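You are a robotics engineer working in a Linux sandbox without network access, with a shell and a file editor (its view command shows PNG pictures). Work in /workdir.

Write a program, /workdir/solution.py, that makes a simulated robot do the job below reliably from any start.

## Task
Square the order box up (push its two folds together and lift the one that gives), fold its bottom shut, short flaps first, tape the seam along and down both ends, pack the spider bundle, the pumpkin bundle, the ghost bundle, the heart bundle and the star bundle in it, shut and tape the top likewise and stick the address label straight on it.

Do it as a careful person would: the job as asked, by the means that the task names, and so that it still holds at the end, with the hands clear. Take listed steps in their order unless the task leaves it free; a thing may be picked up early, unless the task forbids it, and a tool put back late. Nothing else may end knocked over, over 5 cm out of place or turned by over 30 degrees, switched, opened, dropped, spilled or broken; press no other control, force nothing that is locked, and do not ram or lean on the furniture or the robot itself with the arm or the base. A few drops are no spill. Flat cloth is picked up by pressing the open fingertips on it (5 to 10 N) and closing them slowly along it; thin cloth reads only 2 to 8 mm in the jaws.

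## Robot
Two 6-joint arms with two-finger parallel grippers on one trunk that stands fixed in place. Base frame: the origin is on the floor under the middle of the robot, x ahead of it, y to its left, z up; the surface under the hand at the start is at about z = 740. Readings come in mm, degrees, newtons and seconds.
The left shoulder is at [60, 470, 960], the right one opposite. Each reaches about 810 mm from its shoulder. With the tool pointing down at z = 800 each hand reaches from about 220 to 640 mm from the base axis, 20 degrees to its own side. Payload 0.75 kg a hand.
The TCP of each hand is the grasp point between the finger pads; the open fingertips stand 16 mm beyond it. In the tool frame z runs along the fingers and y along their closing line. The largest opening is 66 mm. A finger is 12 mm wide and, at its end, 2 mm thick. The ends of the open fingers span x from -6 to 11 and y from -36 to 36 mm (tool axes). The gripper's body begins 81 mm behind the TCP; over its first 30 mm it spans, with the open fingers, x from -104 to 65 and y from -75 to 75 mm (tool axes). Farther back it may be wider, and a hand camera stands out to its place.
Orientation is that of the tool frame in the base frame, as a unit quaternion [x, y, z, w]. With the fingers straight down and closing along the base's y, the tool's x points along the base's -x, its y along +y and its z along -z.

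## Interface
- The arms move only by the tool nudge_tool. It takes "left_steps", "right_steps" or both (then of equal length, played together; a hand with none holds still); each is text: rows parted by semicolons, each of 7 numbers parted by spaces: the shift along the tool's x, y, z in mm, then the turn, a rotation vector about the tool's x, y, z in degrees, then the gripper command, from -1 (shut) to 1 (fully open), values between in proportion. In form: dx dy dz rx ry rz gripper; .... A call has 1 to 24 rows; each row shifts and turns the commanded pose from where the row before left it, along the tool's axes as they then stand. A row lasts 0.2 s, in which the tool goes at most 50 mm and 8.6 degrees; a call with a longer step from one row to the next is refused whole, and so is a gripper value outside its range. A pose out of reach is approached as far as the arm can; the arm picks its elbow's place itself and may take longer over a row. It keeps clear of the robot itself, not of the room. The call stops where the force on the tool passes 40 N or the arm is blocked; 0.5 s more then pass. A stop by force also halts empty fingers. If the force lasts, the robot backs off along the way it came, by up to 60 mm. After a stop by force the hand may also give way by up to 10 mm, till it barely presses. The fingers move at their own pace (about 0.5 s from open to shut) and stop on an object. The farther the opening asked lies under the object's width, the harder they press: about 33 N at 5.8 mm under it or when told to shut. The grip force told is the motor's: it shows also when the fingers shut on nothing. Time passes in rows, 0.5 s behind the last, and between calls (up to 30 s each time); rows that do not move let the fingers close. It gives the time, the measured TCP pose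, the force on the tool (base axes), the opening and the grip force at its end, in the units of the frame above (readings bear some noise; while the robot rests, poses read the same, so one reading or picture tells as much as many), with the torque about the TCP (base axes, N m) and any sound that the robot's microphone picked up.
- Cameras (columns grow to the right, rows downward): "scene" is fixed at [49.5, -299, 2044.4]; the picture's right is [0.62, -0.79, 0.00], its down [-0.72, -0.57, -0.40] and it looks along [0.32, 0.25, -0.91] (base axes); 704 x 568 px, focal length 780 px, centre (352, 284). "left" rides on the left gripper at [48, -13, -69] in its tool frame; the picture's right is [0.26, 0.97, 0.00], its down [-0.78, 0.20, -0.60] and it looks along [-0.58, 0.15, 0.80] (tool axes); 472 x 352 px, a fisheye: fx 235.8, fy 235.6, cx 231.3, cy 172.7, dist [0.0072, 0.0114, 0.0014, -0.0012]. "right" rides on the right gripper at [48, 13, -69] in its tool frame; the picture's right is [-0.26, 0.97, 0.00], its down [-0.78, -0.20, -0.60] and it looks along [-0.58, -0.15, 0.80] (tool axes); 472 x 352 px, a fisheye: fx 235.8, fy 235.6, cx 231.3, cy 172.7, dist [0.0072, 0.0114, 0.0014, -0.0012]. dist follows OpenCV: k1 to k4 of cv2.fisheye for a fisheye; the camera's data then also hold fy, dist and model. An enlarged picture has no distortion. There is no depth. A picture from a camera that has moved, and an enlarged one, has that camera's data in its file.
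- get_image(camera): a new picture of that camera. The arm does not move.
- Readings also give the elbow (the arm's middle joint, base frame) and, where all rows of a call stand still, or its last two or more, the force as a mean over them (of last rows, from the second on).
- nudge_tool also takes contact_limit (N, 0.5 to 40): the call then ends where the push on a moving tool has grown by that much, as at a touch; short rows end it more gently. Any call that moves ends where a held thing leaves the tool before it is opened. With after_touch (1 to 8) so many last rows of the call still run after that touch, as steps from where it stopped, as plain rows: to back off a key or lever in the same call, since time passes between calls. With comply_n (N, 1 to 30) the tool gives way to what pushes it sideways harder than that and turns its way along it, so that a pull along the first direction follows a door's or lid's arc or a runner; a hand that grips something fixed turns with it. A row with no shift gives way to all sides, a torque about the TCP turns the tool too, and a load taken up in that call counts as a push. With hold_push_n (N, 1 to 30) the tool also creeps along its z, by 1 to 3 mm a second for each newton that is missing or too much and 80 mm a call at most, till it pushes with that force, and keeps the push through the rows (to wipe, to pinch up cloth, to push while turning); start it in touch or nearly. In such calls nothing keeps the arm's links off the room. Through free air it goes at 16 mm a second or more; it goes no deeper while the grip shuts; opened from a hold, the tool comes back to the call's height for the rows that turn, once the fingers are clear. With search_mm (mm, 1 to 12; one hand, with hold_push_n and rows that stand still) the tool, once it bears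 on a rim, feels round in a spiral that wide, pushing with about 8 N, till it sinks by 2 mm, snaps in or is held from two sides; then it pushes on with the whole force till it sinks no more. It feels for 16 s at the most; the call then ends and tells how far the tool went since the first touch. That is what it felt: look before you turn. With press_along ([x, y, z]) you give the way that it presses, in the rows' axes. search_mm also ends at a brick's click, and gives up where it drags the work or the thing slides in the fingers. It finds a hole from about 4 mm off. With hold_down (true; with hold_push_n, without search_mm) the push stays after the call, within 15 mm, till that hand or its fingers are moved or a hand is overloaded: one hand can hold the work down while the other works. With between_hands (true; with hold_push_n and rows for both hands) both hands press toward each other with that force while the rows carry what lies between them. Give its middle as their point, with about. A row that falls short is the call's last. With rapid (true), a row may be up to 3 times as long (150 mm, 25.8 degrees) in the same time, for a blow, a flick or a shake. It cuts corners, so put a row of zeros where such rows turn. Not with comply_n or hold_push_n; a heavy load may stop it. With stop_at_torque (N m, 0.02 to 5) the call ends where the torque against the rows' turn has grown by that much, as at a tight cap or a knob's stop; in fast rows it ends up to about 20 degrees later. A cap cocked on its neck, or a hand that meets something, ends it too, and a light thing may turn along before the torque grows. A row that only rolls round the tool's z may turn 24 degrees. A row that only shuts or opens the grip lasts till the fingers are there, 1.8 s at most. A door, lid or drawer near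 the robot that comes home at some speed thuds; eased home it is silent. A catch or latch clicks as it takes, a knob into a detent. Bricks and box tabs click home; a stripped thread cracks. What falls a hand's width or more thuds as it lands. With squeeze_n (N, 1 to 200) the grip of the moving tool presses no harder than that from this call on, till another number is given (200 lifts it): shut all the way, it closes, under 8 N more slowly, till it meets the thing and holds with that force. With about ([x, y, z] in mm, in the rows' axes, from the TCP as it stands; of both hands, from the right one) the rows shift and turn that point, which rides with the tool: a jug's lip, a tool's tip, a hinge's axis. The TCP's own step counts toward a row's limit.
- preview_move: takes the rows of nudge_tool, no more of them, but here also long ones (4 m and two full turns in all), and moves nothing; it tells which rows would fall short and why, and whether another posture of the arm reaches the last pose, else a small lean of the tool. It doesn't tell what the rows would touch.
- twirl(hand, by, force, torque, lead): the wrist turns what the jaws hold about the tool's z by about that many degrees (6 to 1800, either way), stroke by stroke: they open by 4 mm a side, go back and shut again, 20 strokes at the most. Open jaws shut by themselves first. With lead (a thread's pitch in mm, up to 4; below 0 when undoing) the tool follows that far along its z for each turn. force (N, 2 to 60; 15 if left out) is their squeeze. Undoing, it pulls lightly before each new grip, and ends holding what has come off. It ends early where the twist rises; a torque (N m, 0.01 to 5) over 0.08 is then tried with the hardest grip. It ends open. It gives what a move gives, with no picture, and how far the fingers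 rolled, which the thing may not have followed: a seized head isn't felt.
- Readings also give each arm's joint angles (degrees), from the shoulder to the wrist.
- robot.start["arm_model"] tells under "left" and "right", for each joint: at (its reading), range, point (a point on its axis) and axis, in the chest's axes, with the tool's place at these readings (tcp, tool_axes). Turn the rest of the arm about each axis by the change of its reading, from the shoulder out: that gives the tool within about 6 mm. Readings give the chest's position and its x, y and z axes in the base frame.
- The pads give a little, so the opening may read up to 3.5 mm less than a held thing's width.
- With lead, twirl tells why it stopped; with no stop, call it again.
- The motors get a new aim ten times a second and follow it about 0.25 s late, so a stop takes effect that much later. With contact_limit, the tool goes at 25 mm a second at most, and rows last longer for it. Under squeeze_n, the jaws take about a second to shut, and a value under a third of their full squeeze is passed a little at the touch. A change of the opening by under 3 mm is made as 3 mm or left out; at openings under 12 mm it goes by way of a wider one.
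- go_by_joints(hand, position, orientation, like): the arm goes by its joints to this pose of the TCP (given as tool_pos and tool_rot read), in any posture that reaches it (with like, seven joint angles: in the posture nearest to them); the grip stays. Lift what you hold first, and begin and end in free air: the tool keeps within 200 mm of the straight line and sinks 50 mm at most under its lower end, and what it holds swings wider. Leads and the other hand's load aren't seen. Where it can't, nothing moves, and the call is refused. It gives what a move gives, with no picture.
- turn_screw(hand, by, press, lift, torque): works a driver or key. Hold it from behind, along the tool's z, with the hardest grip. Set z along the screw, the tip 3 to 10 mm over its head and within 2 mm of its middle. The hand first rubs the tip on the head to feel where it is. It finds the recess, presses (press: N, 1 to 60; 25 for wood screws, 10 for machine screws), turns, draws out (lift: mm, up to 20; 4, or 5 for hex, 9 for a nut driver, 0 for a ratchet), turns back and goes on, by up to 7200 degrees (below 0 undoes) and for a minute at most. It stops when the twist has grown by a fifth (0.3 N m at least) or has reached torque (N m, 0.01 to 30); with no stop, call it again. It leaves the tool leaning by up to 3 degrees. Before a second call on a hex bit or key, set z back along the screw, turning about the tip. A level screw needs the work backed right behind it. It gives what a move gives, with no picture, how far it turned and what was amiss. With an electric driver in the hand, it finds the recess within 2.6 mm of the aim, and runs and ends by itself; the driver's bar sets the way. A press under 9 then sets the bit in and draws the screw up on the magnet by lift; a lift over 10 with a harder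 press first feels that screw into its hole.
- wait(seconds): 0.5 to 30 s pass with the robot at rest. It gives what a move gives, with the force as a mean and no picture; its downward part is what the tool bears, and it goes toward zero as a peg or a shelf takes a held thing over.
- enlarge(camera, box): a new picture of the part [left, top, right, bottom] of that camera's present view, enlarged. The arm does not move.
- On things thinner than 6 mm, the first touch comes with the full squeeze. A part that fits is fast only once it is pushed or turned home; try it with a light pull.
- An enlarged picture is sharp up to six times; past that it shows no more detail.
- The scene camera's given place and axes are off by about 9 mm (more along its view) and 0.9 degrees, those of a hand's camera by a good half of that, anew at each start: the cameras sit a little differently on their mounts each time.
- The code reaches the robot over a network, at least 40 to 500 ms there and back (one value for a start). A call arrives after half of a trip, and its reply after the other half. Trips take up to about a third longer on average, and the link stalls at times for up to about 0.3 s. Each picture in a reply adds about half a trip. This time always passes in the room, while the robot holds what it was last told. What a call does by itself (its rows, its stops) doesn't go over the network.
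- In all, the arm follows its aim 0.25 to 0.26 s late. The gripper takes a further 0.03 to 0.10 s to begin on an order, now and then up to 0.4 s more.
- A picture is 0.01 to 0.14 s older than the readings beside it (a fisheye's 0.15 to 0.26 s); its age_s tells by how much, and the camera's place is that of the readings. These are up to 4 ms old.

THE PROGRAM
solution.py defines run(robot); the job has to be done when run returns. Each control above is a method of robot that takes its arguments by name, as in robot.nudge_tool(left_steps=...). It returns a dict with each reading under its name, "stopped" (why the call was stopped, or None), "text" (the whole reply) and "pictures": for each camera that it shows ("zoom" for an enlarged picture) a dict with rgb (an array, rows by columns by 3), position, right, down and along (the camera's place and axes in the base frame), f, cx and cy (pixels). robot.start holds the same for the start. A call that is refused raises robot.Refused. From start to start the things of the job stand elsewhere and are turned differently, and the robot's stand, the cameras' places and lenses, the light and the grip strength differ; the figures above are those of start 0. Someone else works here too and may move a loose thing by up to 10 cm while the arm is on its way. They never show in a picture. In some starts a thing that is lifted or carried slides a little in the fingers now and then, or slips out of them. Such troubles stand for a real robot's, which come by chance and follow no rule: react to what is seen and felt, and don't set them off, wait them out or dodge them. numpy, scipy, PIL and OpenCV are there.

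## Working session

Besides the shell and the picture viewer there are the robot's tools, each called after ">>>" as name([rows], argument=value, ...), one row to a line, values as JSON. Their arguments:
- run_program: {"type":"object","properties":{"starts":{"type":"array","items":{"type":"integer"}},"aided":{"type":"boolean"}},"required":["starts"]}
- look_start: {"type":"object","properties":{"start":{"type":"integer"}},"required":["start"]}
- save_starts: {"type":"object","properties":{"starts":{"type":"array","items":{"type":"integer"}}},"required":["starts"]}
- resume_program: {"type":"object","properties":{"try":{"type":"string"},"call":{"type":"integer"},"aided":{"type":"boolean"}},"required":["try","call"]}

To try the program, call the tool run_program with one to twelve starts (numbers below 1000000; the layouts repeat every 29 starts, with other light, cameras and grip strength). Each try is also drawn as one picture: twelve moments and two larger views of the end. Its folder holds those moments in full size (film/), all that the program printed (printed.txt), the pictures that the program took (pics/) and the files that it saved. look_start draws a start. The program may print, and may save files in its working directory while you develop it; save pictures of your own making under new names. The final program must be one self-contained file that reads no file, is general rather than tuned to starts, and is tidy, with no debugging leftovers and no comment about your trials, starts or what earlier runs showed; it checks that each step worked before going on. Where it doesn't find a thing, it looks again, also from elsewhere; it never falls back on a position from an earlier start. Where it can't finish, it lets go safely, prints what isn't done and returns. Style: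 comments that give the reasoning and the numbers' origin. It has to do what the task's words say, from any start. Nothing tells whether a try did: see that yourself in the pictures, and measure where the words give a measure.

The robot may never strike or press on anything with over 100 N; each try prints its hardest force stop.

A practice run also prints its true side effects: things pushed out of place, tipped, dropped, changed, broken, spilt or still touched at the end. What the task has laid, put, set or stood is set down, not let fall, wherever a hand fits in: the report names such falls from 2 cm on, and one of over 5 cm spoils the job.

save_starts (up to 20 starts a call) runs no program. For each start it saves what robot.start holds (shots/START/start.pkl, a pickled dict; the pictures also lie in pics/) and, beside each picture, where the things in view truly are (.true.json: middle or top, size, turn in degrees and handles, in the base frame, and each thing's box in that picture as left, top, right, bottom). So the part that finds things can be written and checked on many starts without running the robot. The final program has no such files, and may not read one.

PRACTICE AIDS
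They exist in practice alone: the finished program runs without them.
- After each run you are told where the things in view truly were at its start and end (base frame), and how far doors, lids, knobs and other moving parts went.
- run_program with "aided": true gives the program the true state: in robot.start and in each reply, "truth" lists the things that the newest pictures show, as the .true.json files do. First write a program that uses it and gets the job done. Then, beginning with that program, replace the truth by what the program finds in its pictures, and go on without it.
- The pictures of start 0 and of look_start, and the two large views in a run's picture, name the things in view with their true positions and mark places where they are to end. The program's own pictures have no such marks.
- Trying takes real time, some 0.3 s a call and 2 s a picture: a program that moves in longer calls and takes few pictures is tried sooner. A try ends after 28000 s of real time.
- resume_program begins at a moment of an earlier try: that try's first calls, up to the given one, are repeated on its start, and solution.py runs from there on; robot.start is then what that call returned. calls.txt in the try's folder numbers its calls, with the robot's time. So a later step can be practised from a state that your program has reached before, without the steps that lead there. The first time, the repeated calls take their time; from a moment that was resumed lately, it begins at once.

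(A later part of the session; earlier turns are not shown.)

```bash
cd /workdir; cat lg rl; ls runs | tail -20; ./lg 075_31 400 '' 190 | sed -n 1,75p
```

```text
#!/bin/sh
# lg RUN[_startN] [tail lines] [grep -v pattern] [width]: compact log
case $1 in *_*) f=/workdir/runs/${1%%_*}_start${1##*_}/log.txt;; *) f=$(ls -d /workdir/runs/$1_* | head -1)/log.txt;; esac
sed -e 's/_run_code\///; s/| wall \[[^]]*\] //; s/ \(bt\|ft\|lt\|rt\|bb\|fb\|lb\|rb\)=-\?[01]\b//g; s/\[ */[/g; s/  */ /g; s/np.float64//g; s/array//g; s/ q \[[^]]*\]//g; s/\(\.[0-9]\)[0-9]\{3,\}/\1/g' $f | grep -v "${3:-^$}" | tail -n ${2:-60} | cut -c1-${4:-210}
#!/bin/sh
/workdir/lg $1 ${2:-400} '^$' 260 | grep -E 'roll \(|fit|FAIL|STOP|=====|roller|peek' | sed 's/ boxoff \[[^]]*\]//'
074_start31
074_start36
074_start37
074_start38
074_start40
074_start48
074_start53
074_start54
075_start29
075_start30
075_start31
075_start36
075_start37
075_start38
075_start40
075_start43
075_start48
075_start49
075_start53
075_start54
25 survey/look_from r [313 -197 998] err [0.4 0.4 -0.4] F [-2 -5 -2] w 66
27 survey/look_from r [270 -148 909] err [-0.4 -0.3 -0.5] F [-1 0 2] w 66
29 survey/look_from r [400 -345 1065] err [0.4 1.2 0.7] F [0 0 -3] w 66
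30 fit r ok 178 0.96 s1 [448.5 -91.7 -101.7] shear 2 [0. -0. -0. -0.] | true front [449. -92. 742.] yaw -102.0 tilt 0 b=178
30 fit r ok 104 0.98 s3 [448.4 -90.2 -101.5] shear 2 [0. -0. -0. -0.] | true front [449. -92. 742.] yaw -102.0 tilt 0 b=178
30 fit r ok 139 0.97 s0 [448.3 -90. -101.6] shear 2 [0. -0. 0. -0.] | true front [449. -92. 742.] yaw -102.0 tilt 0 b=178
30 fit r ok 111 0.97 s0 [447.9 -90.4 -101.6] shear 2 [-0. -0. 0. 0.] | true front [449. -92. 742.] yaw -102.0 tilt 0 b=178
30 seek picking board [366. 231. -177.] 0.37
30 seek tape gun [351. -497. 6.] 0.76
30 seek label [648. -310. 3.] 0.82
31 ===== 1 square the box up
31 place choose_stand [350. -110. -35.] room 18 ease 19
31 room [447.9 -90.4 -101.6] -3.0 (([395.7, -119.3, -96. ]), (7.1))
33 attempt/make_room l [374 12 833] err [2.7 0.6 -6.3] F [-5 7 0] w 0
34 attempt/make_room r [404 -303 839] err [-0.8 -1.6 -0.2] F [1 1 2] w 0
37 fit l+r+s ok 213 0.96 s0 [447.9 -91. -101.5] shear 2 [-0. -0. 0. 0.] | true front [449. -92. 742.] yaw -102.0 tilt 0 b=178 l=2
38 attempt/make_room l [372 14 762] err [0.2 2. -1.7] F [0 -2 2] w 0 | r [404 -301 765] err [-1. -0.2 0.6] F [0 0 1] w 0
39 attempt/make_room l [319 -17 748] err [9. 8. -0.8] F [-2 11 9] w 0 | r [376 -331 752] err [3.2 1.9 2.9] F [5 3 5] w 0
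40 attempt/make_room l [310 -23 829] err [0.3 1.5 -9.9] F [-1 0 -2] w 0 | r [374 -333 839] err [0.6 0.5 -0.2] F [0 0 -2] w 0
43 fit l+r+s ok 220 0.98 s1 [402.2 -117.7 -96.6] shear 2 [0. -0. 1. 0.] | true front [403. -119. 742.] yaw -97.0 tilt 0 b=178 l=2
43 room [402.2 -117.7 -96.6] 7.0 None
44 set_stop/approach l [416 7 845] err [-0.7 0.5 5.4] F [2 -1 2] w 0
45 set_stop/approach r [369 -390 840] err [-1.3 0.8 -0.4] F [1 0 2] w 0
48 fit l+r+s ok 252 0.93 s1 [402. -117.7 -96.7] shear 2 [1. -0. 2. 0.] | true front [403. -119. 742.] yaw -97.0 tilt 0 b=178 l=2 r=2
49 attempt/set_stop l [415 9 757] err [-1.3 2.1 0.5] F [-2 2 1] w 0 | r [369 -391 756] err [-0.7 0.2 -0.2] F [1 1 2] w 0
50 set_stop/feel_down l [419 6 748] err [2.8 -0.7 1.4] F [-3 4 2] w 0 | r [372 -391 747] err [1.6 -0.1 0.4] F [-2 1 3] w 0
51 set_stop/feel_down l [419 6 746] err [2.7 -0.8 1.6] F [-5 5 2] w 0 | r [372 -391 746] err [2. -0.2 1. ] F [-2 0 2] w 0
52 set_stop/feel_down l [419 6 744] err [2.8 -0.7 1.7] F [-4 5 2] w 0 | r [373 -391 743] err [2.7 -0.2 0.5] F [-2 0 3] w 0
53 set_stop/feel_down l [419 5 742] err [2.7 -1.1 2.5] F [-4 3 2] w 0 | r [374 -391 740] err [3.7 -0.4 0.3] F [-5 0 6] w 0
54 set_stop/feel_down l [420 5 741] err [3.1 -1.5 3.5] F [-6 6 4] w 0 | r [375 -391 740] err [4.8 -0.4 2.8] F [-6 -2 12] w 0
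55 set_stop/feel_down l [420 4 740] err [3.9 -2.4 5.8] F [-6 9 7] w 0
56 set_stop/feel_down l [421 4 740] err [4.3 -2.8 8.3] F [-8 10 10] w 0
57 attempt/set_stop l [419 5 740] err [2.9 -1.2 -2.8] F [6 -5 -2] w 0 | r [371 -392 750] err [0.8 -0.9 -0.9] F [3 0 -4] w 0
58 attempt/set_stop l [417 -15 743] err [1.8 -6.2 2.8] F [2 2 4] w 0
59 attempt/open_folds r [374 -387 746] err [3.1 -4.6 -0.1] F [-4 -5 4] w 0
60 open_folds/settle r [373 -386 745] err [1.8 -3.6 -0.9] F [-6 -8 4] w 0
61 open_folds/settle r [372 -385 746] err [1.4 -2.4 0.1] F [-3 -12 2] w 0
62 open_folds/settle r [370 -384 746] err [-0.9 -1.3 -0.6] F [-4 -13 2] w 0
63 attempt/open_folds r [373 -381 745] err [0.8 -8.6 -0.9] F [-6 -23 4] w 0
64 attempt/open_folds l [423 -8 742] err [8.6 0.8 2.2] F [-5 22 18] w 0 | r [369 -378 747] err [-2.7 -1.9 0.4] F [-4 -26 1] w 0
65 attempt/open_folds l [424 -7 742] err [8.8 1.1 2.2] F [-1 22 16] w 0 | r [369 -377 747] err [-3.2 -1.5 0.7] F [-2 -28 0] w 0
66 attempt/open_folds l [424 -7 743] err [9.6 1.4 2.5] F [-4 27 17] w 0 | r [368 -377 747] err [-3.8 -0.7 1.1] F [-4 -31 1] w 0
67 attempt/open_folds l [426 -6 743] err [10.8 2.5 2.4] F [-2 26 13] w 0 | r [368 -372 774] err [-4.3 3.6 3.3] F [1 -24 -2] w 0
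68 peek front [406. -118. 742.] yaw -99.0 tilt 0 b=167 l=13 r=13
69 attempt/open_folds l [426 -5 740] err [11.4 2.9 0.1] F [0 24 12] w 0 | r [370 -358 814] err [-2.8 11.7 7.7] F [-4 -18 5] w 0
70 peek front [407. -118. 742.] yaw -99.0 tilt 0 b=151 l=29 r=29
70 span [374.2 374.2 373.9 372.3] 9.1
71 fit s ok 141 0.92 s1 [405.3 -116.9 -99.1] shear 30 [1. -0. 1. 2.] | true front [407. -118. 742.] yaw -99.0 tilt 0 b=150 l=30 r=30
73 attempt/open_folds l [432 -5 740] err [5.8 0.9 0.1] F [-2 13 10] w 0 | r [363 -363 796] err [-2.9 1.4 1.3] F [-2 -16 9] w 0
74 attempt/open_folds r [357 -380 795] err [-4.9 8.9 0.3] F [4 1 -3] w 0
75 attempt/open_folds r [357 -380 865] err [-4.2 9.2 0.7] F [1 1 -4] w 0
76 attempt/bend_walls r [364 -362 875] err [-1.7 0.2 1. ] F [0 0 -4] w 66
78 fit r+s ok 200 0.91 s2 [402.3 -122. -100.4] shear 21 [1. -0. 1. 2.] | true front [403. -123. 742.] yaw -100.0 tilt 0 b=159 l=21 r=21
79 attempt/bend_walls r [357 -365 805] err [-0.8 -0.1 -0.9] F [2 0 1] w 66
80 attempt/bend_walls r [365 -335 803] err [1.5 -0.3 -0.4] F [-4 -2 2] w 66
81 attempt/bend_walls r [381 -240 891] err [1. 1.9 1.1] F [-4 -3 0] w 66
82 peek front [403. -126. 750.] yaw -100.0 tilt 3 b=109 l=71 r=71
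83 attempt/bend_walls r [387 -235 893] err [4.2 -6.2 3.2] F [-6 -18 16] w 66
84 peek front [406. -126. 744.] yaw -99.0 tilt 1 b=104 l=76 r=76
85 attempt/bend_walls l [395 97 869] err [0.9 -1.4 -1.4] F [4 -4 -2] w 0 | r [391 -183 892] err [0.3 3. -1.2] F [1 -3 13] w 66
87 fit l+s ok 240 0.92 s1 [403.1 -119.4 -100.7] shear 96 [1. -0. 1. 3.] | true front [403. -125. 742.] yaw -101.0 tilt 0 b=82 l=98 r=98
88 bend_walls/park l [270 659 1004] err [-0.5 -1.3 4.3] F [3 3 1] w 66
89 attempt/bend_walls r [407 -100 854] err [-0.1 -3.8 3.4] F [-6 -9 16] w 66
90 peek b=45 l=135 r=135
91 attempt/bend_walls r [386 -202 899] err [-0.8 1.3 -3.7] F [4 4 0] w 66
92 attempt/bend_walls r [378 -251 992] err [-0.2 2.1 -0.7] F [0 0 -4] w 66
94 fit s+r ok 190 0.99 s2 [400.1 -128.6 -100. ] shear 82 [-0. -0. 1. 1.] | true front [401. -128. 742.] yaw -100.0 tilt 0 b=99 l=81 r=81
95 ===== 2 stand it bottom up
97 stand_up/approach r [242 -123 925] err [-0.6 0.2 0.2] F [-1 2 1] w 54
99 fit r+s ok 237 0.93 s0 [399.9 -128.6 -100. ] shear 82 [-1. -0. 1. 0.] | true front [401. -128. 742.] yaw -100.0 tilt 0 b=99 l=81 r=81
100 again/stand_up r [260 -126 902] err [-1.3 0.7 1.2] F [0 1 2] w 54
101 again/stand_up r [307 -133 894] err [0.8 0.9 -0.2] F [-1 1 1] w 54
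102 stand_up/grip r [308 -134 895] err [2.2 0.2 0.7] F [-1 0 6] w 3
104 again/stand_up r [404 -55 990] err [0.7 -1.8 -1.9] F [-4 -6 -4] w 2
105 again/stand_up r [403 -54 951] err [0.4 -0.1 -0.9] F [4 4 3] w 3
```

```bash
cd /workdir; ./lg 075_31 600 '' 190 | sed -n '/===== 3/,$p' | grep -E 'roll \(|fit|FAIL|STOP|=====|roller|peek|tape|again|!!|place|gun|seen|held|how|find|refine|packing|locate' | sed 's/ boxoff \[[^]]*\]//' | head -130
```

```text
111 ===== 3 fold the bottom shut
117 fit l+r+s ok 271 0.90 s1 [354.4 -103.5 -33.9] shear 78 [0. 0. 0. -1.] | true front [300. -158. 861.] yaw -34.0 tilt 90 b=102 l=78 r=78
121 peek front [313. -169. 861.] yaw -34.0 tilt 90 b=90 lb=-4 l=90 rb=3 r=90
123 peek front [311. -168. 862.] yaw -34.0 tilt 90 b=90 lb=-40 l=90 rb=39 r=90
128 fit l+r+s ok 300 0.90 s3 [343.8 -98.1 -34.1] shear 89 [1. 17. 0. -18.] | true front [301. -162. 861.] yaw -34.0 tilt 90 b=91 lb=-18 l=89 rb=17 r=89
134 fit l+r+s ok 372 0.90 s2 [343.8 -98.1 -34.1] shear 89 [2. 17. 0. -19.] | true front [301. -162. 861.] yaw -34.0 tilt 90 b=91 lb=-18 l=89 rb=17 r=89
138 peek front [298. -161. 861.] yaw -35.0 tilt 90 b=91 lb=107 l=89 rb=106 r=89
140 peek front [298. -160. 861.] yaw -35.0 tilt 90 b=91 lb=140 l=89 rb=138 r=89
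146 fit l+r+s ok 218 0.92 s8 [340.8 -97.7 -34.3] shear 88 [1. 81. 0. 82.] | true front [298. -160. 861.] yaw -34.0 tilt 90 b=92 lb=84 l=88 rb=83 r=88
153 fit l+r+s ok 233 0.75 s3 [342.2 -98.8 -35.1] shear 88 [1. 85. -1. 82.] | true front [298. -160. 861.] yaw -34.0 tilt 90 bt=2 b=92 lb=84 l=88 rb=83 r=88
159 peek front [299. -161. 861.] yaw -34.0 tilt 90 b=92 lb=92 l=88 rb=94 r=88
162 peek front [301. -160. 861.] yaw -34.0 tilt 90 bb=43 bt=3 b=92 lb=94 l=88 rb=96 r=88
168 peek front [308. -157. 861.] yaw -33.0 tilt 90 bb=55 b=91 fb=51 ft=4 lb=88 l=89 rb=88
173 peek front [308. -157. 861.] yaw -33.0 tilt 90 bb=56 b=91 fb=90 ft=2 lb=90 l=89 rb=90
178 peek front [307. -158. 861.] yaw -33.0 tilt 90 bb=90 b=91 fb=90 ft=3 lb=91 l=89 rb=91
183 fit l+r+s ok 265 0.79 s5 [351.4 -92.5 -33.4] shear 88 [55. 88. 55. 88.] | true front [309. -156. 861.] yaw -33.0 tilt 90 bb=53 bt=2 b=92 fb=53 lb=89 l=88 rb=89
184 ===== 4 tape the bottom
184 place choose_taping [351.4 -92.5 -33.4] room 18 ease 18
184 -- take_gun
185 again/take_gun r [367 -497 936] err [3.7 0.2 1. ] F [4 -2 0] w 54
186 gun [356.1 -504. 11.1] ([438.0, -473.0, 769.0], [[349.0, -506.0, 769.0]], 10.0, 0)
187 again/take_gun r [390 -500 856] err [2.4 -2. 0.6] F [-4 0 0] w 54
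188 again/take_gun r [387 -498 800] err [-0.7 -0.3 0.4] F [2 0 2] w 54
189 again/take_gun r [388 -498 745] err [0.2 -0.1 0. ] F [2 0 2] w 54
190 take_gun/grip r [388 -498 745] err [0.2 -0.1 -0.4] F [-2 0 4] w 22
191 again/take_gun r [386 -496 851] err [-1.3 2.1 -4.2] F [1 -1 -8] w 22
192 again/take_gun r [386 -496 990] err [-1.3 2.3 -5.3] F [0 0 -7] w 22
192 -- saved take_gun
195 fit l+s ok 169 0.82 s2 [350.2 -93.7 -32.9] shear 88 [55. 88. 54. 88.] | true front [309. -156. 861.] yaw -33.0 tilt 90 bb=53 b=92 fb=53 lb=89 l=88 rb=89 r=88
196 tape_seam/hold_flaps l [333 -80 913] err [-0.2 2.4 1.4] F [2 -8 27] w 65
198 fit l+s ok 116 0.84 s4 [350.6 -93.1 -32.8] shear 88 [90. 90. 90. 90.] | true front [309. -156. 861.] yaw -33.0 tilt 90 bb=90 b=92 fb=90 lb=90 l=88 rb=90 r=88
200 tape_seam/tape_right_end r [464 -138 1178] err [-2.2 -1.1 -3.4] F [-4 -4 -8] w 22
201 tape_seam/tape_right_end r [459 -131 1140] err [1.8 -0.4 -6.3] F [5 4 -2] w 22
203 gunfit False 150 0.46 [-12.5 -3.3 -7.1 -0.9 -0.3 -2. ]
204 roller [104. 1.5 43.1] true [108.3 -0.1 40.7]
205 tape_seam/tape_right_end r [455 -135 1125] err [0.1 0.2 -0.2] F [5 4 -2] w 22
207 gunfit False 153 0.48 [-1.8 0.2 -1.9 -0.2 0.3 0.1]
208 roller [99.1 -0.4 30.3] true [102.4 -3.4 25.2]
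209 tape_seam/tape_right_end r [529 -185 1044] err [-1.3 -1. 1.8] F [-2 -1 -5] w 22
210 tape_right_end/roll r [524 -177 1033] err [1.9 1.2 -4.1] F [7 3 -3] w 22
211 tape_right_end/roll r [524 -179 1034] err [1.9 0.8 -5.4] F [2 1 -6] w 22
212 roll (135.5, -50, -6, (0, 0)) [136.1 -0.6 -52.5] [-0.2 -1.1 4.4] [0. 0. 0.] true [140. -4.3 -57.3]
213 tape_right_end/roll r [496 -164 1038] err [0.2 -1.5 -5.6] F [10 0 -2] w 23
214 tape_right_end/roll r [495 -161 1040] err [-1.6 -1.8 -3.8] F [0 -7 -5] w 23
215 roll (125.5, -52, 0, (-4, 0)) [122.6 -2.2 -50.5] [-0.2 3.8 3.7] [-2.3 0. 0. ] true [128.6 -5. -56.9]
216 !! heard: rip
216 tape_right_end/roll r [496 -159 1063] err [-0.4 -1.6 -3.8] F [4 -4 -7] w 23
217 roll (125.5, -28, 0, (-4, 0)) [122.1 0.1 -27.6] [-0.2 3.8 3.4] [-3. 0. 0.] true [128.1 -3.1 -34.8]
218 !! heard: rip
218 tape_right_end/roll r [497 -159 1084] err [0.7 -2. -7. ] F [6 -3 -7] w 23
219 roll (125.5, -4, 0, (-4, 0)) [122.4 -0.2 -6.9] [-0.2 3.9 5.5] [-3.1 0. 0. ] true [128.6 -3.8 -13.8]
220 tape_right_end/roll r [479 -144 1125] err [1.4 1. -2.7] F [0 0 -7] w 22
221 tape_right_end/roll r [477 -146 1122] err [0.8 1.8 -3.3] F [5 4 -1] w 22
222 roll (127.5, 28, 8, (0, 0)) [127.1 2.1 28.3] [0.8 -1. 3.3] [-0. 0. 0.] true [99.6 -2.7 24.5]
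223 tape_right_end/roll r [446 -130 1122] err [1.8 -0.9 -3.4] F [6 5 -3] w 22
224 roll (90, 28, 8, (0, 0)) [91.5 -1.1 28. ] [-0.3 -0.2 3.3] [0. 0. 0.] true [64.6 -5.6 23.6]
226 gunfit False 145 0.47 [4.6 1.4 3.4 -5.8 -0.1 6.9]
227 roller [62.3 -0.3 24.8] true [62. -6.1 24.1]
228 !! heard: rip
228 tape_right_end/roll r [438 -126 1112] err [-3.9 -0.3 -3.6] F [4 5 2] w 22
229 tape_right_end/roll r [444 -127 1112] err [-4.5 -0.5 -3.5] F [-4 -2 -4] w 22
230 roll (88, 12.0, 8, (0, -4.5)) [87.4 -1.4 12.1] [6.1 3.4 3.3] [0. 0. 0.1] true [86.9 -6.1 11.8]
231 !! heard: rip
231 tape_right_end/roll r [417 -108 1113] err [-1.7 -2.2 -3.3] F [5 3 3] w 22
232 roll (52, 12.0, 8, (0, -4.5)) [55.5 -1.7 12.5] [3.7 4.6 3.3] [0. 0. 0.3] true [55.3 -6.8 11.6]
233 !! heard: rip
233 tape_seam/tape_along l [334 -82 946] err [-0. 0.6 -10.4] F [1 0 -3] w 66
234 tape_seam/tape_along l [373 -40 939] err [0.2 1. -10.1] F [6 -6 0] w 66
235 tape_seam/tape_along l [372 -40 916] err [-0.2 0.5 6.5] F [9 -9 24] w 64
236 fit s ok 92 0.75 s1 [351.7 -91. -33. ] shear 88 [90. 90. 90. 90.] | true front [309. -155. 861.] yaw -33.0 tilt 90 bb=90 bt=2 b=92 fb=90 lb=90 l=88 rb=90
237 !! heard: rip
237 tape_along/roll r [381 -82 1113] err [-2. -3.1 -3.5] F [4 4 3] w 22
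238 roll (10, 12.0, 8, (0, -4.5)) [12.6 -2. 12.5] [1.9 5.9 3.3] [0. 0. 0.4] true [11.2 -3. 11.6]
239 !! heard: rip
239 tape_along/roll r [326 -45 1113] err [-2.9 -2.4 -2.6] F [-2 -4 -4] w 22
240 roll (-30, 12.0, 15, (0, -4.5)) [-33.2 0.5 13.1] [4.1 5.6 3.3] [0. 0. 0.9] true [-33.3 -2.7 11.7]
241 !! heard: rip, rip
241 tape_along/roll r [268 -6 1109] err [-1.9 -1.8 -1.6] F [0 -5 -2] w 22
242 tape_along/roll r [266 -8 1109] err [-2.1 -1.2 -2.1] F [1 6 2] w 22
243 roll (-70, 12.0, 25, (0, -4.5)) [-71.4 1.5 13.3] [5.2 1.9 3.3] [0. 0. 1.3] true [-71.1 0.6 11. ]
244 !! heard: rip, rip
244 tape_along/roll r [213 25 1099] err [-2.9 -1.5 -0.6] F [1 -6 -1] w 22
245 roll (-102, 12.0, 35, (0, -4.5)) [-102.7 0.7 13.8] [5.7 1.4 3.3] [0. 0. 1.7] true [-103.4 -2.6 10.6]
246 tape_left_end/roll r [172 52 1082] err [-3.5 -0.1 -2.7] F [2 -6 -6] w 22
247 roll (-108, 26, 50, (0, 0)) [-110.3 0.4 22.2] [7.3 1.1 5.9] [0. 0. 0.] true [-108.8 -3.5 18.1]
248 tape_left_end/roll r [127 81 1046] err [-3.5 -0.3 -4.5] F [2 -7 -5] w 22
249 roll (-135.5, 18, 62, (0, 0)) [-135.1 -0.5 14.1] [7. 1.5 8.7] [0. 0. 0.] true [-131.2 -3.7 12.8]
250 tape_left_end/roll r [122 83 1020] err [-2.7 -1.8 -6.5] F [1 -3 -3] w 22
251 roll (-133.5, 2, 66, (0, 0)) [-131. -1.4 -0.6] [5.3 2.4 10.5] [0. 0. 0.] true [-127.4 -4.9 -1.6]
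252 !! heard: rip
252 tape_left_end/roll r [136 75 1021] err [-3.6 -2.6 -11.3] F [-7 10 -6] w 23
253 tape_left_end/roll r [140 77 1024] err [-2.1 -3.5 -10. ] F [-4 -1 -6] w 24
254 roll (-125.5, -10, 61, (4.5, 0)) [-122.3 -1. -10.7] [5.3 6.1 13.2] [2.5 0. 0. ] true [-125.9 -13.5 -17.8]
256 gunfit False 84 0.25 [0.2 0.1 -0.2 2.1 3.7 4. ]
257 roller [-122.3 -1. -10.7] true [-124.6 -12.1 -17.5]
258 tape_left_end/roll r [140 77 1023] err [-3.1 -2.7 -9.6] F [-7 9 -3] w 24
259 roll (-125.5, -12, 61, (4.5, 0)) [-121.4 0.8 -11.3] [5.3 5.6 12.7] [3.6 0. 0. ] true [-124.6 -12. -18.5]
260 !! heard: rip
260 tape_left_end/roll r [141 75 1009] err [-3.1 -3.6 -3. ] F [-6 4 -2] w 24
261 tape_left_end/roll r [141 75 1005] err [-3.8 -3.1 -3.3] F [-6 5 -2] w 24
262 roll (-125.5, -32, 61, (4.5, 0)) [-120.6 -0. -30.6] [5.3 5.4 7.7] [4.8 0. 0. ] true [-126.2 -13.7 -40.6]
263 !! heard: rip
263 tape_left_end/roll r [141 74 985] err [-3.6 -3.9 -2.6] F [-6 4 -2] w 24
264 roll (-125.5, -52, 61, (4.5, 0)) [-119.8 -0.1 -51. ] [5.3 5.5 7. ] [5.4 0. 0. ] true [-126.1 -17.6 -60.1]
265 !! heard: snap
265 tape_left_end/roll r [168 59 1006] err [-3.4 -1.7 -10.7] F [-5 9 -5] w 24
266 tape_left_end/roll r [169 58 1009] err [-3.7 -1.8 -11.8] F [-2 3 -7] w 24
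267 roll (-125.5, -52, 48, (3, 0)) [-118.9 -0.9 -55. ] [5.3 6.1 12.6] [6.5 0. 0. ] true [-126.4 -18. -61.5]
268 tape_left_end/roll r [190 44 1030] err [-6.9 -0.9 -11.1] F [-6 8 -6] w 24
269 roll (-125.5, -52, 38, (3, 0)) [-121.8 -0.9 -51.6] [5.3 6.7 12.4] [4.5 0. 0. ] true [-131.9 -18.3 -57.6]
270 tape_left_end/roll r [212 29 1048] err [-9.4 -0.2 -5.8] F [-6 9 -2] w 24
271 tape_left_end/roll r [212 29 1048] err [-5.8 -1.8 -1.9] F [-5 4 0] w 24
272 tape_left_end/roll r [212 30 1048] err [-4.9 -1.1 1.6] F [-4 2 0] w 24
273 roll (-125.5, -52, 28, (3, 0)) [-126.6 1.8 -46.6] [5.3 3.6 0.8] [-0.9 0. 0. ] true [-137.3 -15.4 -50.6]
274 tape_left_end/roll r [182 49 1041] err [-3.8 0.3 -1.4] F [2 -6 -5] w 23
275 tape_left_end/roll r [182 48 1038] err [-5. 2.4 -6.1] F [-1 6 -4] w 23
276 tape_left_end/roll r [183 46 1042] err [-5. 2.2 -6.1] F [-1 4 -5] w 23
277 roll (-155.5, -50, 30, (0, 0)) [-155.5 0.5 -51.4] [9.7 0.3 7.3] [0. 0. 0.] true [-159. -14.4 -53.8]
278 tape_left_end/roll r [152 64 1095] err [-4.5 -0.4 -2.3] F [1 -6 -7] w 23
279 tape_left_end/roll r [151 66 1094] err [-4.9 0. -0.6] F [1 -6 -6] w 23
280 roll (-225.5, -10, 20, (0, 0)) [-226.7 -0. -7.2] [9.1 1.7 2.4] [0. 0. 0.] true [-229.8 -13.8 -8.9]
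281 tape_left_end/roll r [211 29 1171] err [-4.9 1.7 -4.1] F [0 2 -6] w 23
282 roll (-195.5, 70, 8, (0, 0)) [-193.5 -0.2 68.4] [7.7 1.9 3.5] [0. 0. 0.] true [-186.8 5.8 65.8]
283 tape_seam/tape_left_end l [375 -38 968] err [1.5 0.7 -1.7] F [0 0 -3] w 66
283 -- take_gun
283 -- saved take_gun
286 put_gun_back/lay_down r [455 -484 1026] err [2.6 0.8 0.8] F [0 -1 -2] w 22
287 put_gun_back/lay_down r [454 -485 912] err [1.9 -0.1 1.9] F [1 -1 -2] w 22
289 put_gun_back/lay_down r [395 -498 748] err [7.8 -0.3 3.5] F [0 -1 2] w 22
291 put_gun_back/lay_down r [393 -496 879] err [5.8 1.6 4.5] F [0 0 -4] w 54
```

```bash
cd /workdir; for s in 29 30 36 37 38 40 43 48 49 53 54; do echo "== $s"; ./lg 075_$s 2000 '' 150 | grep -A8 -m1 'attempt/bend_walls' | tail -6; done
```

```text
== 29
88 attempt/bend_walls r [358 -268 807] err [0.5 -0.9 -0.4] F [-4 -5 2] w 66
89 attempt/bend_walls r [370 -177 891] err [2.8 -2.5 1.4] F [-5 -11 4] w 66
90 peek front [383. -52. 758.] yaw -96.0 tilt 8 b=120 l=60 r=60
91 STOP stopped in row 8 (right hand): the force on the tool passed its limit at 40 N (the readings are from after the stop); the commanded pose is no
91 attempt/bend_walls r [380 -158 923] err [0. 0. 0.] F [1 -1 5] w 66
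91 stopped in row 8 (right hand): the force on the tool passed its limit at 40 N (the readings are from after the stop); the commanded pose is now the
== 30
119 attempt/bend_walls r [421 -287 810] err [0.9 -1.8 -0.2] F [-3 -1 2] w 66
120 attempt/bend_walls r [450 -202 892] err [5.9 -5.4 1.9] F [-6 -8 4] w 66
121 peek front [487. -79. 757.] yaw -103.0 tilt 7 b=119 l=61 r=61
122 attempt/bend_walls r [459 -187 921] err [11.2 -2.5 31.1] F [-9 -16 28] w 66
123 peek front [489. -78. 768.] yaw -102.0 tilt 13 b=118 l=62 r=62
123 the fingers have missed the fold; trying again ['attempt', 'bend_walls']
== 36
83 attempt/bend_walls r [349 -428 804] err [0.7 -1.1 -1.5] F [0 -3 4] w 66
84 attempt/bend_walls r [364 -335 892] err [1.4 -0.7 2. ] F [-1 -5 0] w 66
85 peek front [385. -214. 757.] yaw -99.0 tilt 7 b=118 l=62 r=62
86 STOP stopped in row 8 (right hand): the force on the tool passed its limit at 42 N (the readings are from after the stop); the commanded pose is no
86 attempt/bend_walls r [377 -326 908] err [0. 0. 0.] F [1 -2 4] w 66
86 stopped in row 8 (right hand): the force on the tool passed its limit at 42 N (the readings are from after the stop); the commanded pose is now the
== 37
84 attempt/bend_walls r [406 -412 807] err [1. -2.6 -0.5] F [1 -2 1] w 66
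85 attempt/bend_walls r [414 -320 894] err [3.6 -3.5 4. ] F [-1 -7 2] w 66
86 peek front [424. -196. 759.] yaw -92.0 tilt 9 b=121 l=59 r=59
87 STOP stopped in row 7 (right hand): the force on the tool passed its limit at 45 N (the readings are from after the stop); the commanded pose is no
87 attempt/bend_walls r [426 -315 908] err [0. 0. 0.] F [2 -3 3] w 66
87 stopped in row 7 (right hand): the force on the tool passed its limit at 45 N (the readings are from after the stop); the commanded pose is now the
== 38
92 attempt/bend_walls r [368 -410 802] err [-0.3 -2.5 -1.7] F [1 -3 3] w 66
93 attempt/bend_walls r [384 -316 891] err [3. -1.9 1.2] F [0 -7 0] w 66
94 peek front [402. -196. 757.] yaw -96.0 tilt 8 b=119 l=62 r=62
95 STOP stopped in row 8 (right hand): the force on the tool passed its limit at 44 N (the readings are from after the stop); the commanded pose is no
95 attempt/bend_walls r [397 -308 907] err [0. 0. 0.] F [0 -3 3] w 66
95 stopped in row 8 (right hand): the force on the tool passed its limit at 44 N (the readings are from after the stop); the commanded pose is now the
== 40
75 attempt/bend_walls r [365 -215 804] err [1.2 -0.8 -0.4] F [-3 -2 1] w 66
76 attempt/bend_walls r [370 -123 892] err [7.6 -3. 2.7] F [-4 -12 5] w 66
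77 peek front [366. -3. 760.] yaw -88.0 tilt 9 b=121 l=59 r=59
78 STOP stopped in row 8 (right hand): the force on the tool passed its limit at 40 N (the readings are from after the stop); the commanded pose is no
78 attempt/bend_walls r [376 -105 926] err [0. 0. 0.] F [-2 -5 4] w 66
78 stopped in row 8 (right hand): the force on the tool passed its limit at 40 N (the readings are from after the stop); the commanded pose is now the
== 43
79 attempt/bend_walls r [449 -322 807] err [1.5 -3.7 0.8] F [-4 -2 2] w 66
80 attempt/bend_walls r [454 -231 891] err [3.4 -5.6 1.8] F [-3 -8 3] w 66
81 peek front [459. -97. 761.] yaw -91.0 tilt 10 b=125 l=55 r=55
82 attempt/bend_walls r [461 -213 928] err [10. -0.9 37.3] F [-8 -19 32] w 66
83 peek front [462. -93. 776.] yaw -89.0 tilt 18 b=127 l=53 r=53
83 the fingers have missed the fold; trying again ['attempt', 'bend_walls']
== 48
87 attempt/bend_walls r [315 -220 815] err [-0.8 0.1 -1. ] F [-3 -4 2] w 66
88 attempt/bend_walls r [348 -138 892] err [3.2 -1.7 2.5] F [-7 -13 7] w 66
89 peek front [397. -17. 757.] yaw -109.0 tilt 7 b=118 l=62 r=62
90 STOP stopped in row 8 (right hand): the force on the tool passed its limit at 40 N (the readings are from after the stop); the commanded pose is no
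90 attempt/bend_walls r [357 -122 919] err [0. 0. 0.] F [1 -2 6] w 66
90 stopped in row 8 (right hand): the force on the tool passed its limit at 40 N (the readings are from after the stop); the commanded pose is now the
== 49
84 attempt/bend_walls r [372 -411 804] err [-2.3 0.4 -1.3] F [0 -1 1] w 66
85 attempt/bend_walls r [390 -322 895] err [3. -3.6 5.6] F [-1 -10 3] w 66
86 peek front [412. -200. 761.] yaw -97.0 tilt 10 b=122 l=58 r=58
87 STOP stopped in row 6 (right hand): the force on the tool passed its limit at 49 N (the readings are from after the stop); the commanded pose is no
87 attempt/bend_walls r [404 -320 907] err [0. 0. 0.] F [2 -2 3] w 66
87 stopped in row 6 (right hand): the force on the tool passed its limit at 49 N (the readings are from after the stop); the commanded pose is now the
== 53
92 attempt/bend_walls r [352 -371 805] err [1.8 -2.6 -1. ] F [-4 -3 2] w 66
93 attempt/bend_walls r [376 -281 890] err [3.6 -3.6 0.1] F [-5 -8 3] w 66
94 peek front [404. -163. 757.] yaw -104.0 tilt 7 b=119 l=61 r=61
95 STOP stopped in row 8 (right hand): the force on the tool passed its limit at 41 N (the readings are from after the stop); the commanded pose is no
95 attempt/bend_walls r [391 -270 915] err [0. 0. 0.] F [0 -4 6] w 66
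95 stopped in row 8 (right hand): the force on the tool passed its limit at 41 N (the readings are from after the stop); the commanded pose is now the
== 54
155 attempt/bend_walls r [334 -218 804] err [0.9 1.1 0.4] F [-2 -2 1] w 66
156 attempt/bend_walls r [361 -130 895] err [6.3 -2.8 5.7] F [-6 -17 8] w 66
157 peek front [386. -11. 762.] yaw -103.0 tilt 10 b=123 l=57 r=57
158 STOP stopped in row 8 (right hand): the force on the tool passed its limit at 40 N (the readings are from after the stop); the commanded pose is n
158 attempt/bend_walls r [367 -111 926] err [0. 0. 0.] F [2 -1 8] w 66
158 stopped in row 8 (right hand): the force on the tool passed its limit at 40 N (the readings are from after the stop); the commanded pose is now th
```

```bash
cd /workdir; ./lg 075_31 900 '' 200 | awk '$1>=291 && $1<=400' | head -110; ls runs/075_start31 | grep -v '^fit' | head -30
```

```text
291 put_gun_back/lay_down r [393 -496 879] err [5.8 1.6 4.5] F [0 0 -4] w 54
292 peek front [310. -152. 861.] yaw -33.0 tilt 90 bb=90 b=92 fb=90 lb=90 l=88 rb=90 r=88
292 gun [356.1 -504. 11.1] ([450.0, -470.0, 769.0], [[361.0, -505.0, 769.0]], 11.0, 0)
293 again/tape_shows l [199 6 931] err [-1.4 -0.9 2.7] F [1 -4 -1] w 66
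296 again/tape_shows r [502 -190 929] err [-0.4 -1. 0.7] F [-4 -3 0] w 66
299 fit l+r+s ok 356 0.77 s5 [352.3 -88.4 -33. ] shear 88 [90. 90. 90. 90.] | true front [310. -152. 861.] yaw -33.0 tilt 90 bb=90 fb=90 lb=90 l=88 rb=90 r=88
299 tape [9. 8. 9. 8.]
299 tape [4. 4. 4. 4.]
299 tape [9. 9. 1. 0.]
299 tape [4. 4. 1. 0.]
299 
299 tape [6. 6. 6. 6. 7. 7. 7. 7. 7. 7. 7.]
300 ===== 5 turn the box over
300 packing ((12.0), ([340., -190., -110.]), ([440., 20., 180.]))
300 place choose_landing [360. -190. -100.] room 23 ease 25
302 take_corners/approach l [302 64 931] err [-0.8 2.5 2.7] F [3 -4 -2] w 66
304 take_corners/approach r [400 -238 927] err [-1.5 -0.1 -1.5] F [5 0 -2] w 66
307 fit l+r+s ok 325 0.82 s4 [352.4 -88.4 -33. ] shear 88 [89. 90. 89. 90.] | true front [310. -152. 861.] yaw -33.0 tilt 90 bb=90 b=92 fb=90 lb=90 l=88 rb=90 r=88
308 attempt/take_corners l [307 32 871] err [-0. 0.9 3.1] F [-1 2 1] w 66 | r [399 -209 870] err [0.7 -1.1 1.6] F [-1 0 1] w 66
309 take_corners/settle l [307 30 868] err [0.1 -1.5 0.1] F [-2 3 1] w 66
310 attempt/take_corners l [310 11 868] err [1.2 -0.3 0.1] F [-9 18 0] w 66 | r [398 -188 870] err [2.6 0.4 1.7] F [3 -15 0] w 66
315 again/attempt l [320 -95 809] err [3.7 -5.3 2.4] F [-6 13 2] w 66 | r [401 -292 807] err [-2.6 -2. 0.4] F [7 -14 1] w 66
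316 peek front [437. -208. 811.] yaw -102.0 tilt 87 bb=90 b=92 lb=90 l=88 rb=90 r=88
317 attempt/leave_corners l [313 -82 795] err [-0.5 4. -12.2] F [2 -5 -3] w 66 | r [409 -293 808] err [2.1 1.1 1.1] F [-4 -1 1] w 66
318 attempt/leave_corners l [294 -62 926] err [-0.2 1.8 -10.6] F [1 0 -3] w 66 | r [427 -316 935] err [0.9 1. -2.2] F [1 0 -3] w 66
321 fit l+r+s ok 288 0.92 s6 [359.3 -189.3 -99.6] shear 91 [0. -1. -1. -0.] | true front [437. -201. 787.] yaw -100.0 tilt 90 b=92 lb=90 l=88 r=88
324 tape [1. 1. -0. 0. 0. 1. 0. 0. -0. -0. -0.]
325 ===== 6 pack the spider bundle
327 locate_bundles/park l [267 658 1004] err [-3.3 -1.8 4. ] F [4 2 1] w 66
329 locate_bundles/park r [272 -659 1001] err [1.6 1.2 0.8] F [4 -3 2] w 66
331 find heart (([322.4, 137.8, 10. ]), 0.7)
331 find ghost (([403. , 243.1, 10. ]), 0.7)
331 find star (([416. , 148.2, 5. ]), 0.7)
331 find pumpkin (([310.7, 230.1, 5. ]), 0.6)
331 find spider (([344.5, 327.6, 5. ]), 0.6)
331 refine heart [322.4 137.1 8. ] 0.81
331 locate heart (([322.4, 137.1, 8. ]), 784.0) ([323.0, 136.0, 769.0], None, 8.0, 0)
331 refine ghost [403. 243.1 8. ] 0.82
331 locate ghost (([403. , 243.1, 8. ]), 784.0) ([404.0, 242.0, 769.0], None, 8.0, 0)
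331 refine star [416. 148.2 7. ] 0.80
331 locate star (([416. , 148.2, 7. ]), 784.0) ([417.0, 148.0, 769.0], None, 8.0, 0)
331 refine pumpkin [310. 229.4 7. ] 0.71
331 locate pumpkin (([310. , 229.4, 7. ]), 784.0) ([311.0, 230.0, 769.0], None, 8.0, 0)
331 refine spider [344.5 327.6 7. ] 0.74
331 locate spider (([344.5, 327.6, 7. ]), 784.0) ([346.0, 327.0, 769.0], None, 8.0, 0)
331 seek next bundle {Bundle(name='heart', closing=90, length=61, slot=(1, -1), half=(0, -27, 4, -20, 23, -20, 23, -3, 29, 4, 30, 14, 24, 23, 16, 26, 9, 25, 0, 17), only_right=()): (([322.4, 137.1, 8.
331 how 0 23 0 180 8.95
332 hand_over/take_bundle l [316 323 839] err [0.8 -0.8 -0.9] F [0 -1 2] w 66
333 refine spider [344.5 329. 7. ] 0.57
333 seen spider [344.5 329. 7. ] ([346.0, 327.0, 769.0], None, 8.0, 0)
334 hand_over/take_bundle l [333 327 799] err [0.6 -0.8 0.7] F [-2 2 1] w 66
335 hand_over/take_bundle l [345 329 770] err [0. -0. -0.7] F [-3 1 2] w 66
336 take_bundle/grip l [347 327 770] err [2. -1.7 -0.6] F [-4 3 2] w 44
337 hand_over/take_bundle l [345 330 840] err [0.6 0.8 -1.3] F [1 0 -4] w 44
337 held 43.7 ([341.0, 333.0, 838.0], None, 16.0, 1)
338 hand_over/lay_down l [440 21 829] err [-0.1 0.5 -2.8] F [-4 4 1] w 44
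339 hand_over/lay_down l [439 21 770] err [-1.2 0.7 -1.8] F [0 -1 1] w 44
340 hand_over/lay_down l [438 21 756] err [-1.5 0.7 -0.6] F [-1 1 4] w 44
341 lay_down/grip l [439 20 757] err [-1.4 0.5 -0.4] F [-1 1 0] w 66
342 hand_over/lay_down l [439 21 838] err [-1.4 0.8 -9. ] F [0 1 -2] w 66
343 attempt/hand_over l [339 280 955] err [-1.2 0.3 5.3] F [4 -3 0] w 66
345 stow/take_bundle r [442 -7 830] err [1.6 -3.4 3.6] F [2 0 7] w 66
346 take_bundle/settle r [441 -2 829] err [1.4 1.4 2. ] F [5 3 12] w 66
347 refine spider [448.4 20.7 282. ] 0.48
347 seen spider [448.4 20.7 282. ] ([450.0, 19.0, 755.0], None, -78.0, 0)
348 stow/take_bundle r [446 30 814] err [-3.9 14.4 28.4] F [-7 1 18] w 66
349 STOP stopped in row 3 (right hand): the force on the tool passed its limit at 42 N (the readings are from after the stop); the commanded pose is now the me
349 take_bundle/settle r [443 33 814] err [0. 0. 0.] F [-4 -2 3] w 66
349 stopped in row 3 (right hand): the force on the tool passed its limit at 42 N (the readings are from after the stop); the commanded pose is now the measured one; trying again ['attempt', 'stow', '
350 again/back_off r [444 34 814] err [0.7 0.7 0.5] F [4 4 0] w 66
351 again/back_off r [447 25 837] err [2. 0.2 0.9] F [7 6 -1] w 66
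352 again/back_off r [447 25 947] err [2.2 -0. 5.5] F [-6 -7 -2] w 66
353 again/back_off l [337 281 956] err [-0.5 -0.5 0. ] F [2 0 -1] w 66
354 again/back_off l [338 280 978] err [0.5 -2. -2.6] F [0 1 -3] w 66
355 again/back_off l [338 280 979] err [0.6 -2. -2. ] F [0 -1 -1] w 66
356 find_box/park l [271 657 1002] err [0.8 -2.8 2.3] F [3 3 1] w 66
358 find_box/park r [268 -661 997] err [-2. -0.8 -3.3] F [3 -2 0] w 66
360 find_box/look_from l [308 24 958] err [8.4 1.4 -6.8] F [0 1 2] w 66
362 find_box/look_from r [319 -395 977] err [-3.9 1.5 1. ] F [1 0 2] w 66
363 fit s+l+r ok 404 0.88 s4 [404. -161.8 -79.2] shear 92 [0. 1. -0. -1.] | true front [479. -145. 787.] yaw -79.0 tilt 90 ft=-2 lb=90 l=88 r=88
363 found [404. -161.8 -79.2] {'lying': False, 'shear': (92.0), 'flaps': ([0.5, 1. , -0.2, -0.7]), 'far_flaps': 90}
363 -- carry_open_box
364 carry_open_box/approach l [377 1 940] err [4.1 2.4 -2.2] F [-4 4 -1] w 50
365 carry_open_box/approach r [426 -267 963] err [1.5 4.1 8.5] F [-5 -2 -1] w 50
368 fit l+r+s ok 196 0.77 s1 [403. -161.6 -79. ] shear 92 [1. -0. -2. -1.] | true front [479. -145. 787.] yaw -79.0 tilt 90 b=92 ft=-2 lb=90 l=88 r=88
369 attempt/carry_open_box l [381 -37 890] err [2.7 -5.2 15.3] F [-3 6 10] w 51 | r [423 -269 880] err [-1.3 2.2 1.3] F [0 2 2] w 50
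370 pinch_short_flaps/grip l [379 -38 879] err [1.1 -6.1 4.2] F [1 0 2] w 0 | r [423 -269 880] err [-1.1 2.2 0.7] F [2 0 7] w 3
370 the fingers have missed a short flap; trying again ['attempt', 'g', 'carry_open_box']
371 again/back_off r [422 -269 878] err [-1.2 0.5 -1.4] F [4 2 0] w 23
372 again/back_off r [422 -268 905] err [-0.6 1.2 -0. ] F [1 0 -3] w 23
373 again/back_off r [423 -268 940] err [-0.2 1.2 -0.7] F [0 0 -3] w 23
374 again/back_off l [379 -39 876] err [0.1 -2.4 -0.7] F [-1 1 0] w 0
375 again/back_off l [377 -27 890] err [-0. 1.4 -9.3] F [4 -6 -1] w 0
376 again/back_off l [379 -26 933] err [1.7 1.9 -8.3] F [0 1 -4] w 0
378 find_box/park l [269 657 1005] err [-1.5 -2.5 5. ] F [3 2 1] w 66
379 find_box/park r [268 -660 993] err [-1.5 0.1 -6.8] F [3 -2 1] w 66
381 find_box/look_from l [351 53 959] err [7.5 2.5 -6. ] F [-4 4 1] w 66
383 find_box/look_from r [331 -357 980] err [-5.6 2. 1.5] F [1 -1 1] w 66
384 fit s+l+r ok 378 0.85 s1 [403.6 -160.7 -78.9] shear 92 [2. 3. -1. 1.] | true front [479. -143. 787.] yaw -79.0 tilt 90 ft=-2 lb=90 l=88 r=88
384 found [403.6 -160.7 -78.9] {'lying': False, 'shear': (92.2), 'flaps': ([1.9, 2.7, -0.6, 1. ]), 'far_flaps': 90}
384 -- carry_open_box
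385 carry_open_box/approach l [372 -1 939] err [-0. -0.5 -3.5] F [-4 6 -2] w 50
386 carry_open_box/approach r [427 -266 962] err [1.6 4.5 7.7] F [-4 -2 0] w 50
389 fit l+r+s ok 195 0.79 s1 [402.8 -159.5 -79.2] shear 93 [2. 1. -2. 1.] | true front [479. -143. 787.] yaw -79.0 tilt 90 b=92 ft=-2 lb=90 l=88 r=88
390 attempt/carry_open_box l [378 -30 875] err [0.1 0.2 0.1] F [-4 6 0] w 50 | r [423 -267 879] err [-0.9 2. -0. ] F [1 0 2] w 50
391 pinch_short_flaps/grip l [378 -32 875] err [0.5 -2.3 0.9] F [-3 4 1] w 0 | r [423 -267 878] err [-1. 2.1 -0.5] F [1 0 9] w 3
391 the fingers have missed a short flap; trying again ['attempt', 'g', 'carry_open_box']
392 again/back_off r [422 -266 877] err [-1.1 1.6 -1.5] F [0 0 1] w 23
393 again/back_off r [423 -265 902] err [-0. 2.1 -1.8] F [0 0 -3] w 23
394 again/back_off r [422 -264 940] err [-0.3 2.6 -1.3] F [1 0 -3] w 23
calls.txt
film
film.png
log.txt
pics
printed.txt
solution.py
state_111_195.5.pkl
state_129_223.0.pkl
state_147_264.3.pkl
state_184_344.3.pkl
state_192_361.4.pkl
state_283_462.7.pkl
state_300_513.7.pkl
state_31_69.7.pkl
state_325_573.8.pkl
state_95_168.6.pkl
```

```bash
cd /workdir; ./lg 075_48 2000 '' 170 | grep -B9 -m1 'missed the flap'; echo; ./lg 075_30 2000 '' 200 | grep -B14 -m1 'STOP'; echo; ./lg 075_54 2000 '' 200 | grep -B22 -m1 'did not give'
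```

```text
532 attempt/bend_walls r [366 -145 992] err [4. -1.9 -1. ] F [0 0 -2] w 66
534 fit s+r ok 214 0.97 s4 [368.3 -21.9 -90.4] shear 83 [2. 0. 3. -1.] | true front [377. -14. 742.] yaw -91.0 tilt 0 b=98 l=82 r=82
535 ===== 2 stand it bottom up
537 stand_up/approach r [215 -39 927] err [3.4 0.4 2.3] F [0 0 1] w 54
539 fit r+s ok 320 0.95 s7 [368.3 -21.6 -90.5] shear 83 [-0. 0. -1. -1.] | true front [377. -14. 742.] yaw -91.0 tilt 0 b=98 l=82 r=82
540 again/stand_up r [231 -38 903] err [-0.2 0.9 2.2] F [0 2 2] w 54
541 !! right hand out of reach, approached as far as the arm can: row 1 (row 1: the arm would meet the robot's body; short by 4.0 mm and 0.0 degrees)
541 again/stand_up r [237 -39 900] err [0. 0. 0.] F [-1 1 2] w 54
542 stand_up/grip r [237 -39 899] err [0.8 -0.5 -0.8] F [0 -1 0] w 0
542 the fingers have missed the flap; trying again ['stand_up']

54 set_stop/feel_down l [496 42 739] err [1.7 -1.6 4.4] F [-4 4 4] w 0 | r [410 -346 740] err [2.8 0.7 5.4] F [-9 -5 12] w 0
55 set_stop/feel_down l [496 41 739] err [1.8 -1.8 6.9] F [-4 4 6] w 0
56 set_stop/feel_down l [497 41 739] err [2.8 -2.1 9.4] F [-4 6 9] w 0
57 attempt/set_stop l [494 44 739] err [-0.3 0.3 -2.8] F [6 -5 -2] w 0 | r [407 -348 750] err [-0.4 -0.7 -0.7] F [3 0 -4] w 0
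58 attempt/set_stop l [489 23 741] err [-2.5 -5.7 2.4] F [3 2 7] w 0
59 attempt/open_folds r [411 -342 748] err [1.8 -3.1 1.4] F [-5 -5 5] w 0
60 open_folds/settle r [410 -342 746] err [1.7 -3. -0.4] F [-5 -8 3] w 0
61 open_folds/settle r [409 -340 745] err [-0. -0.5 -0.8] F [-6 -9 6] w 0
62 attempt/open_folds r [412 -336 745] err [0.9 -6.9 -1.1] F [-7 -17 6] w 0
63 attempt/open_folds l [494 30 741] err [2.5 1.3 2.4] F [-4 19 11] w 0 | r [407 -333 746] err [-3.4 -0.4 0.1] F [-1 -17 0] w 0
64 attempt/open_folds l [494 30 741] err [3.1 1.6 2.3] F [4 21 15] w 0 | r [406 -331 746] err [-3.8 1.1 0.1] F [-1 -27 -1] w 0
65 attempt/open_folds l [495 31 740] err [3.6 2.4 1.5] F [-2 28 15] w 0 | r [405 -331 747] err [-5.7 1.8 0.9] F [-5 -28 0] w 0
66 attempt/open_folds l [496 31 741] err [4.7 1.9 2. ] F [-3 29 11] w 0 | r [404 -327 774] err [-5.8 5.2 2.4] F [-2 -24 0] w 0
67 peek front [476. -76. 742.] yaw -104.0 tilt 0 b=167 l=13 r=13
68 STOP stopped in row 5 (left hand): the force on the tool passed its limit at 40 N (the readings are from after the stop); the commanded pose is now the mea

48 attempt/set_stop l [407 115 761] err [2.1 -1.4 5.4] F [0 -1 2] w 0 | r [310 -273 755] err [-1.5 -0.9 -0.7] F [2 0 1] w 0
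49 set_stop/feel_down l [407 116 749] err [2. -0.1 1.6] F [-3 2 2] w 0 | r [312 -272 746] err [0.6 0.3 -1. ] F [-2 -1 3] w 0
50 set_stop/feel_down l [407 116 746] err [2.1 -0.2 1.9] F [-3 3 2] w 0 | r [313 -271 744] err [1.3 1.1 -0.9] F [-2 -1 3] w 0
51 set_stop/feel_down l [408 116 744] err [2.7 -0.3 1.6] F [-4 2 2] w 0 | r [314 -271 742] err [2.2 1.8 -0.4] F [-2 -1 2] w 0
52 set_stop/feel_down l [408 116 741] err [2.7 -0.6 2. ] F [-4 1 2] w 0 | r [314 -271 740] err [2.3 1.7 0.1] F [-4 -1 6] w 0
53 set_stop/feel_down l [408 115 740] err [3.1 -1.2 2.7] F [-4 2 2] w 0 | r [315 -270 739] err [3.2 2.3 2.4] F [-11 -8 21] w 0
54 set_stop/feel_down l [408 115 739] err [3.3 -1.4 4.9] F [-5 4 5] w 0
55 set_stop/feel_down l [409 115 739] err [3.6 -1.7 7.4] F [-7 8 11] w 0
56 attempt/set_stop l [406 118 739] err [0.6 1.3 -3.2] F [5 -3 -1] w 0 | r [311 -273 750] err [-0.1 -0. -0.5] F [3 2 -4] w 0
57 attempt/set_stop l [403 99 742] err [1.3 -3.3 2.6] F [-2 6 6] w 0
58 attempt/open_folds r [315 -264 745] err [1.5 0.7 -0.6] F [-2 -1 2] w 0
59 open_folds/settle r [314 -265 746] err [0.7 0.3 -0.3] F [-2 0 2] w 0
60 attempt/open_folds r [315 -262 743] err [-0.8 -6.8 -3.3] F [-4 -10 2] w 0
61 attempt/open_folds l [405 100 742] err [3.3 -2. 2.2] F [2 12 11] w 0 | r [313 -260 744] err [-1.8 -1.6 -2.2] F [-2 -15 -3] w 0
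62 attempt/open_folds l [405 101 741] err [3.8 -0.3 1.9] F [2 23 13] w 0 | r [310 -257 745] err [-5.3 1. -1.3] F [-7 -28 -2] w 0
63 attempt/open_folds l [405 102 742] err [4. 0.3 2.1] F [3 23 10] w 0 | r [311 -257 745] err [-4.6 1.4 -0.6] F [-7 -28 -1] w 0
64 attempt/open_folds l [406 103 741] err [4.7 1.2 2. ] F [2 26 10] w 0 | r [315 -255 772] err [-0.4 3. 1.3] F [-7 -25 -2] w 0
65 peek front [378. -6. 751.] yaw -105.0 tilt 5 b=178 l=2 r=2
66 attempt/open_folds l [407 105 741] err [5.5 3.3 1.9] F [5 29 10] w 0 | r [328 -250 813] err [11.8 1.8 7.1] F [-8 -32 4] w 0
67 peek front [383. -4. 763.] yaw -103.0 tilt 11 b=178 l=2 r=2
67 span [370.9 371. 371. 370.8] 0.0
68 attempt/open_folds l [401 111 739] err [-4.4 -4.9 0.1] F [4 -7 1] w 0 | r [311 -273 750] err [-0.9 -0.2 0.2] F [3 1 -3] w 0
68 the fold did not give; trying again ['attempt', 'open_folds']
```

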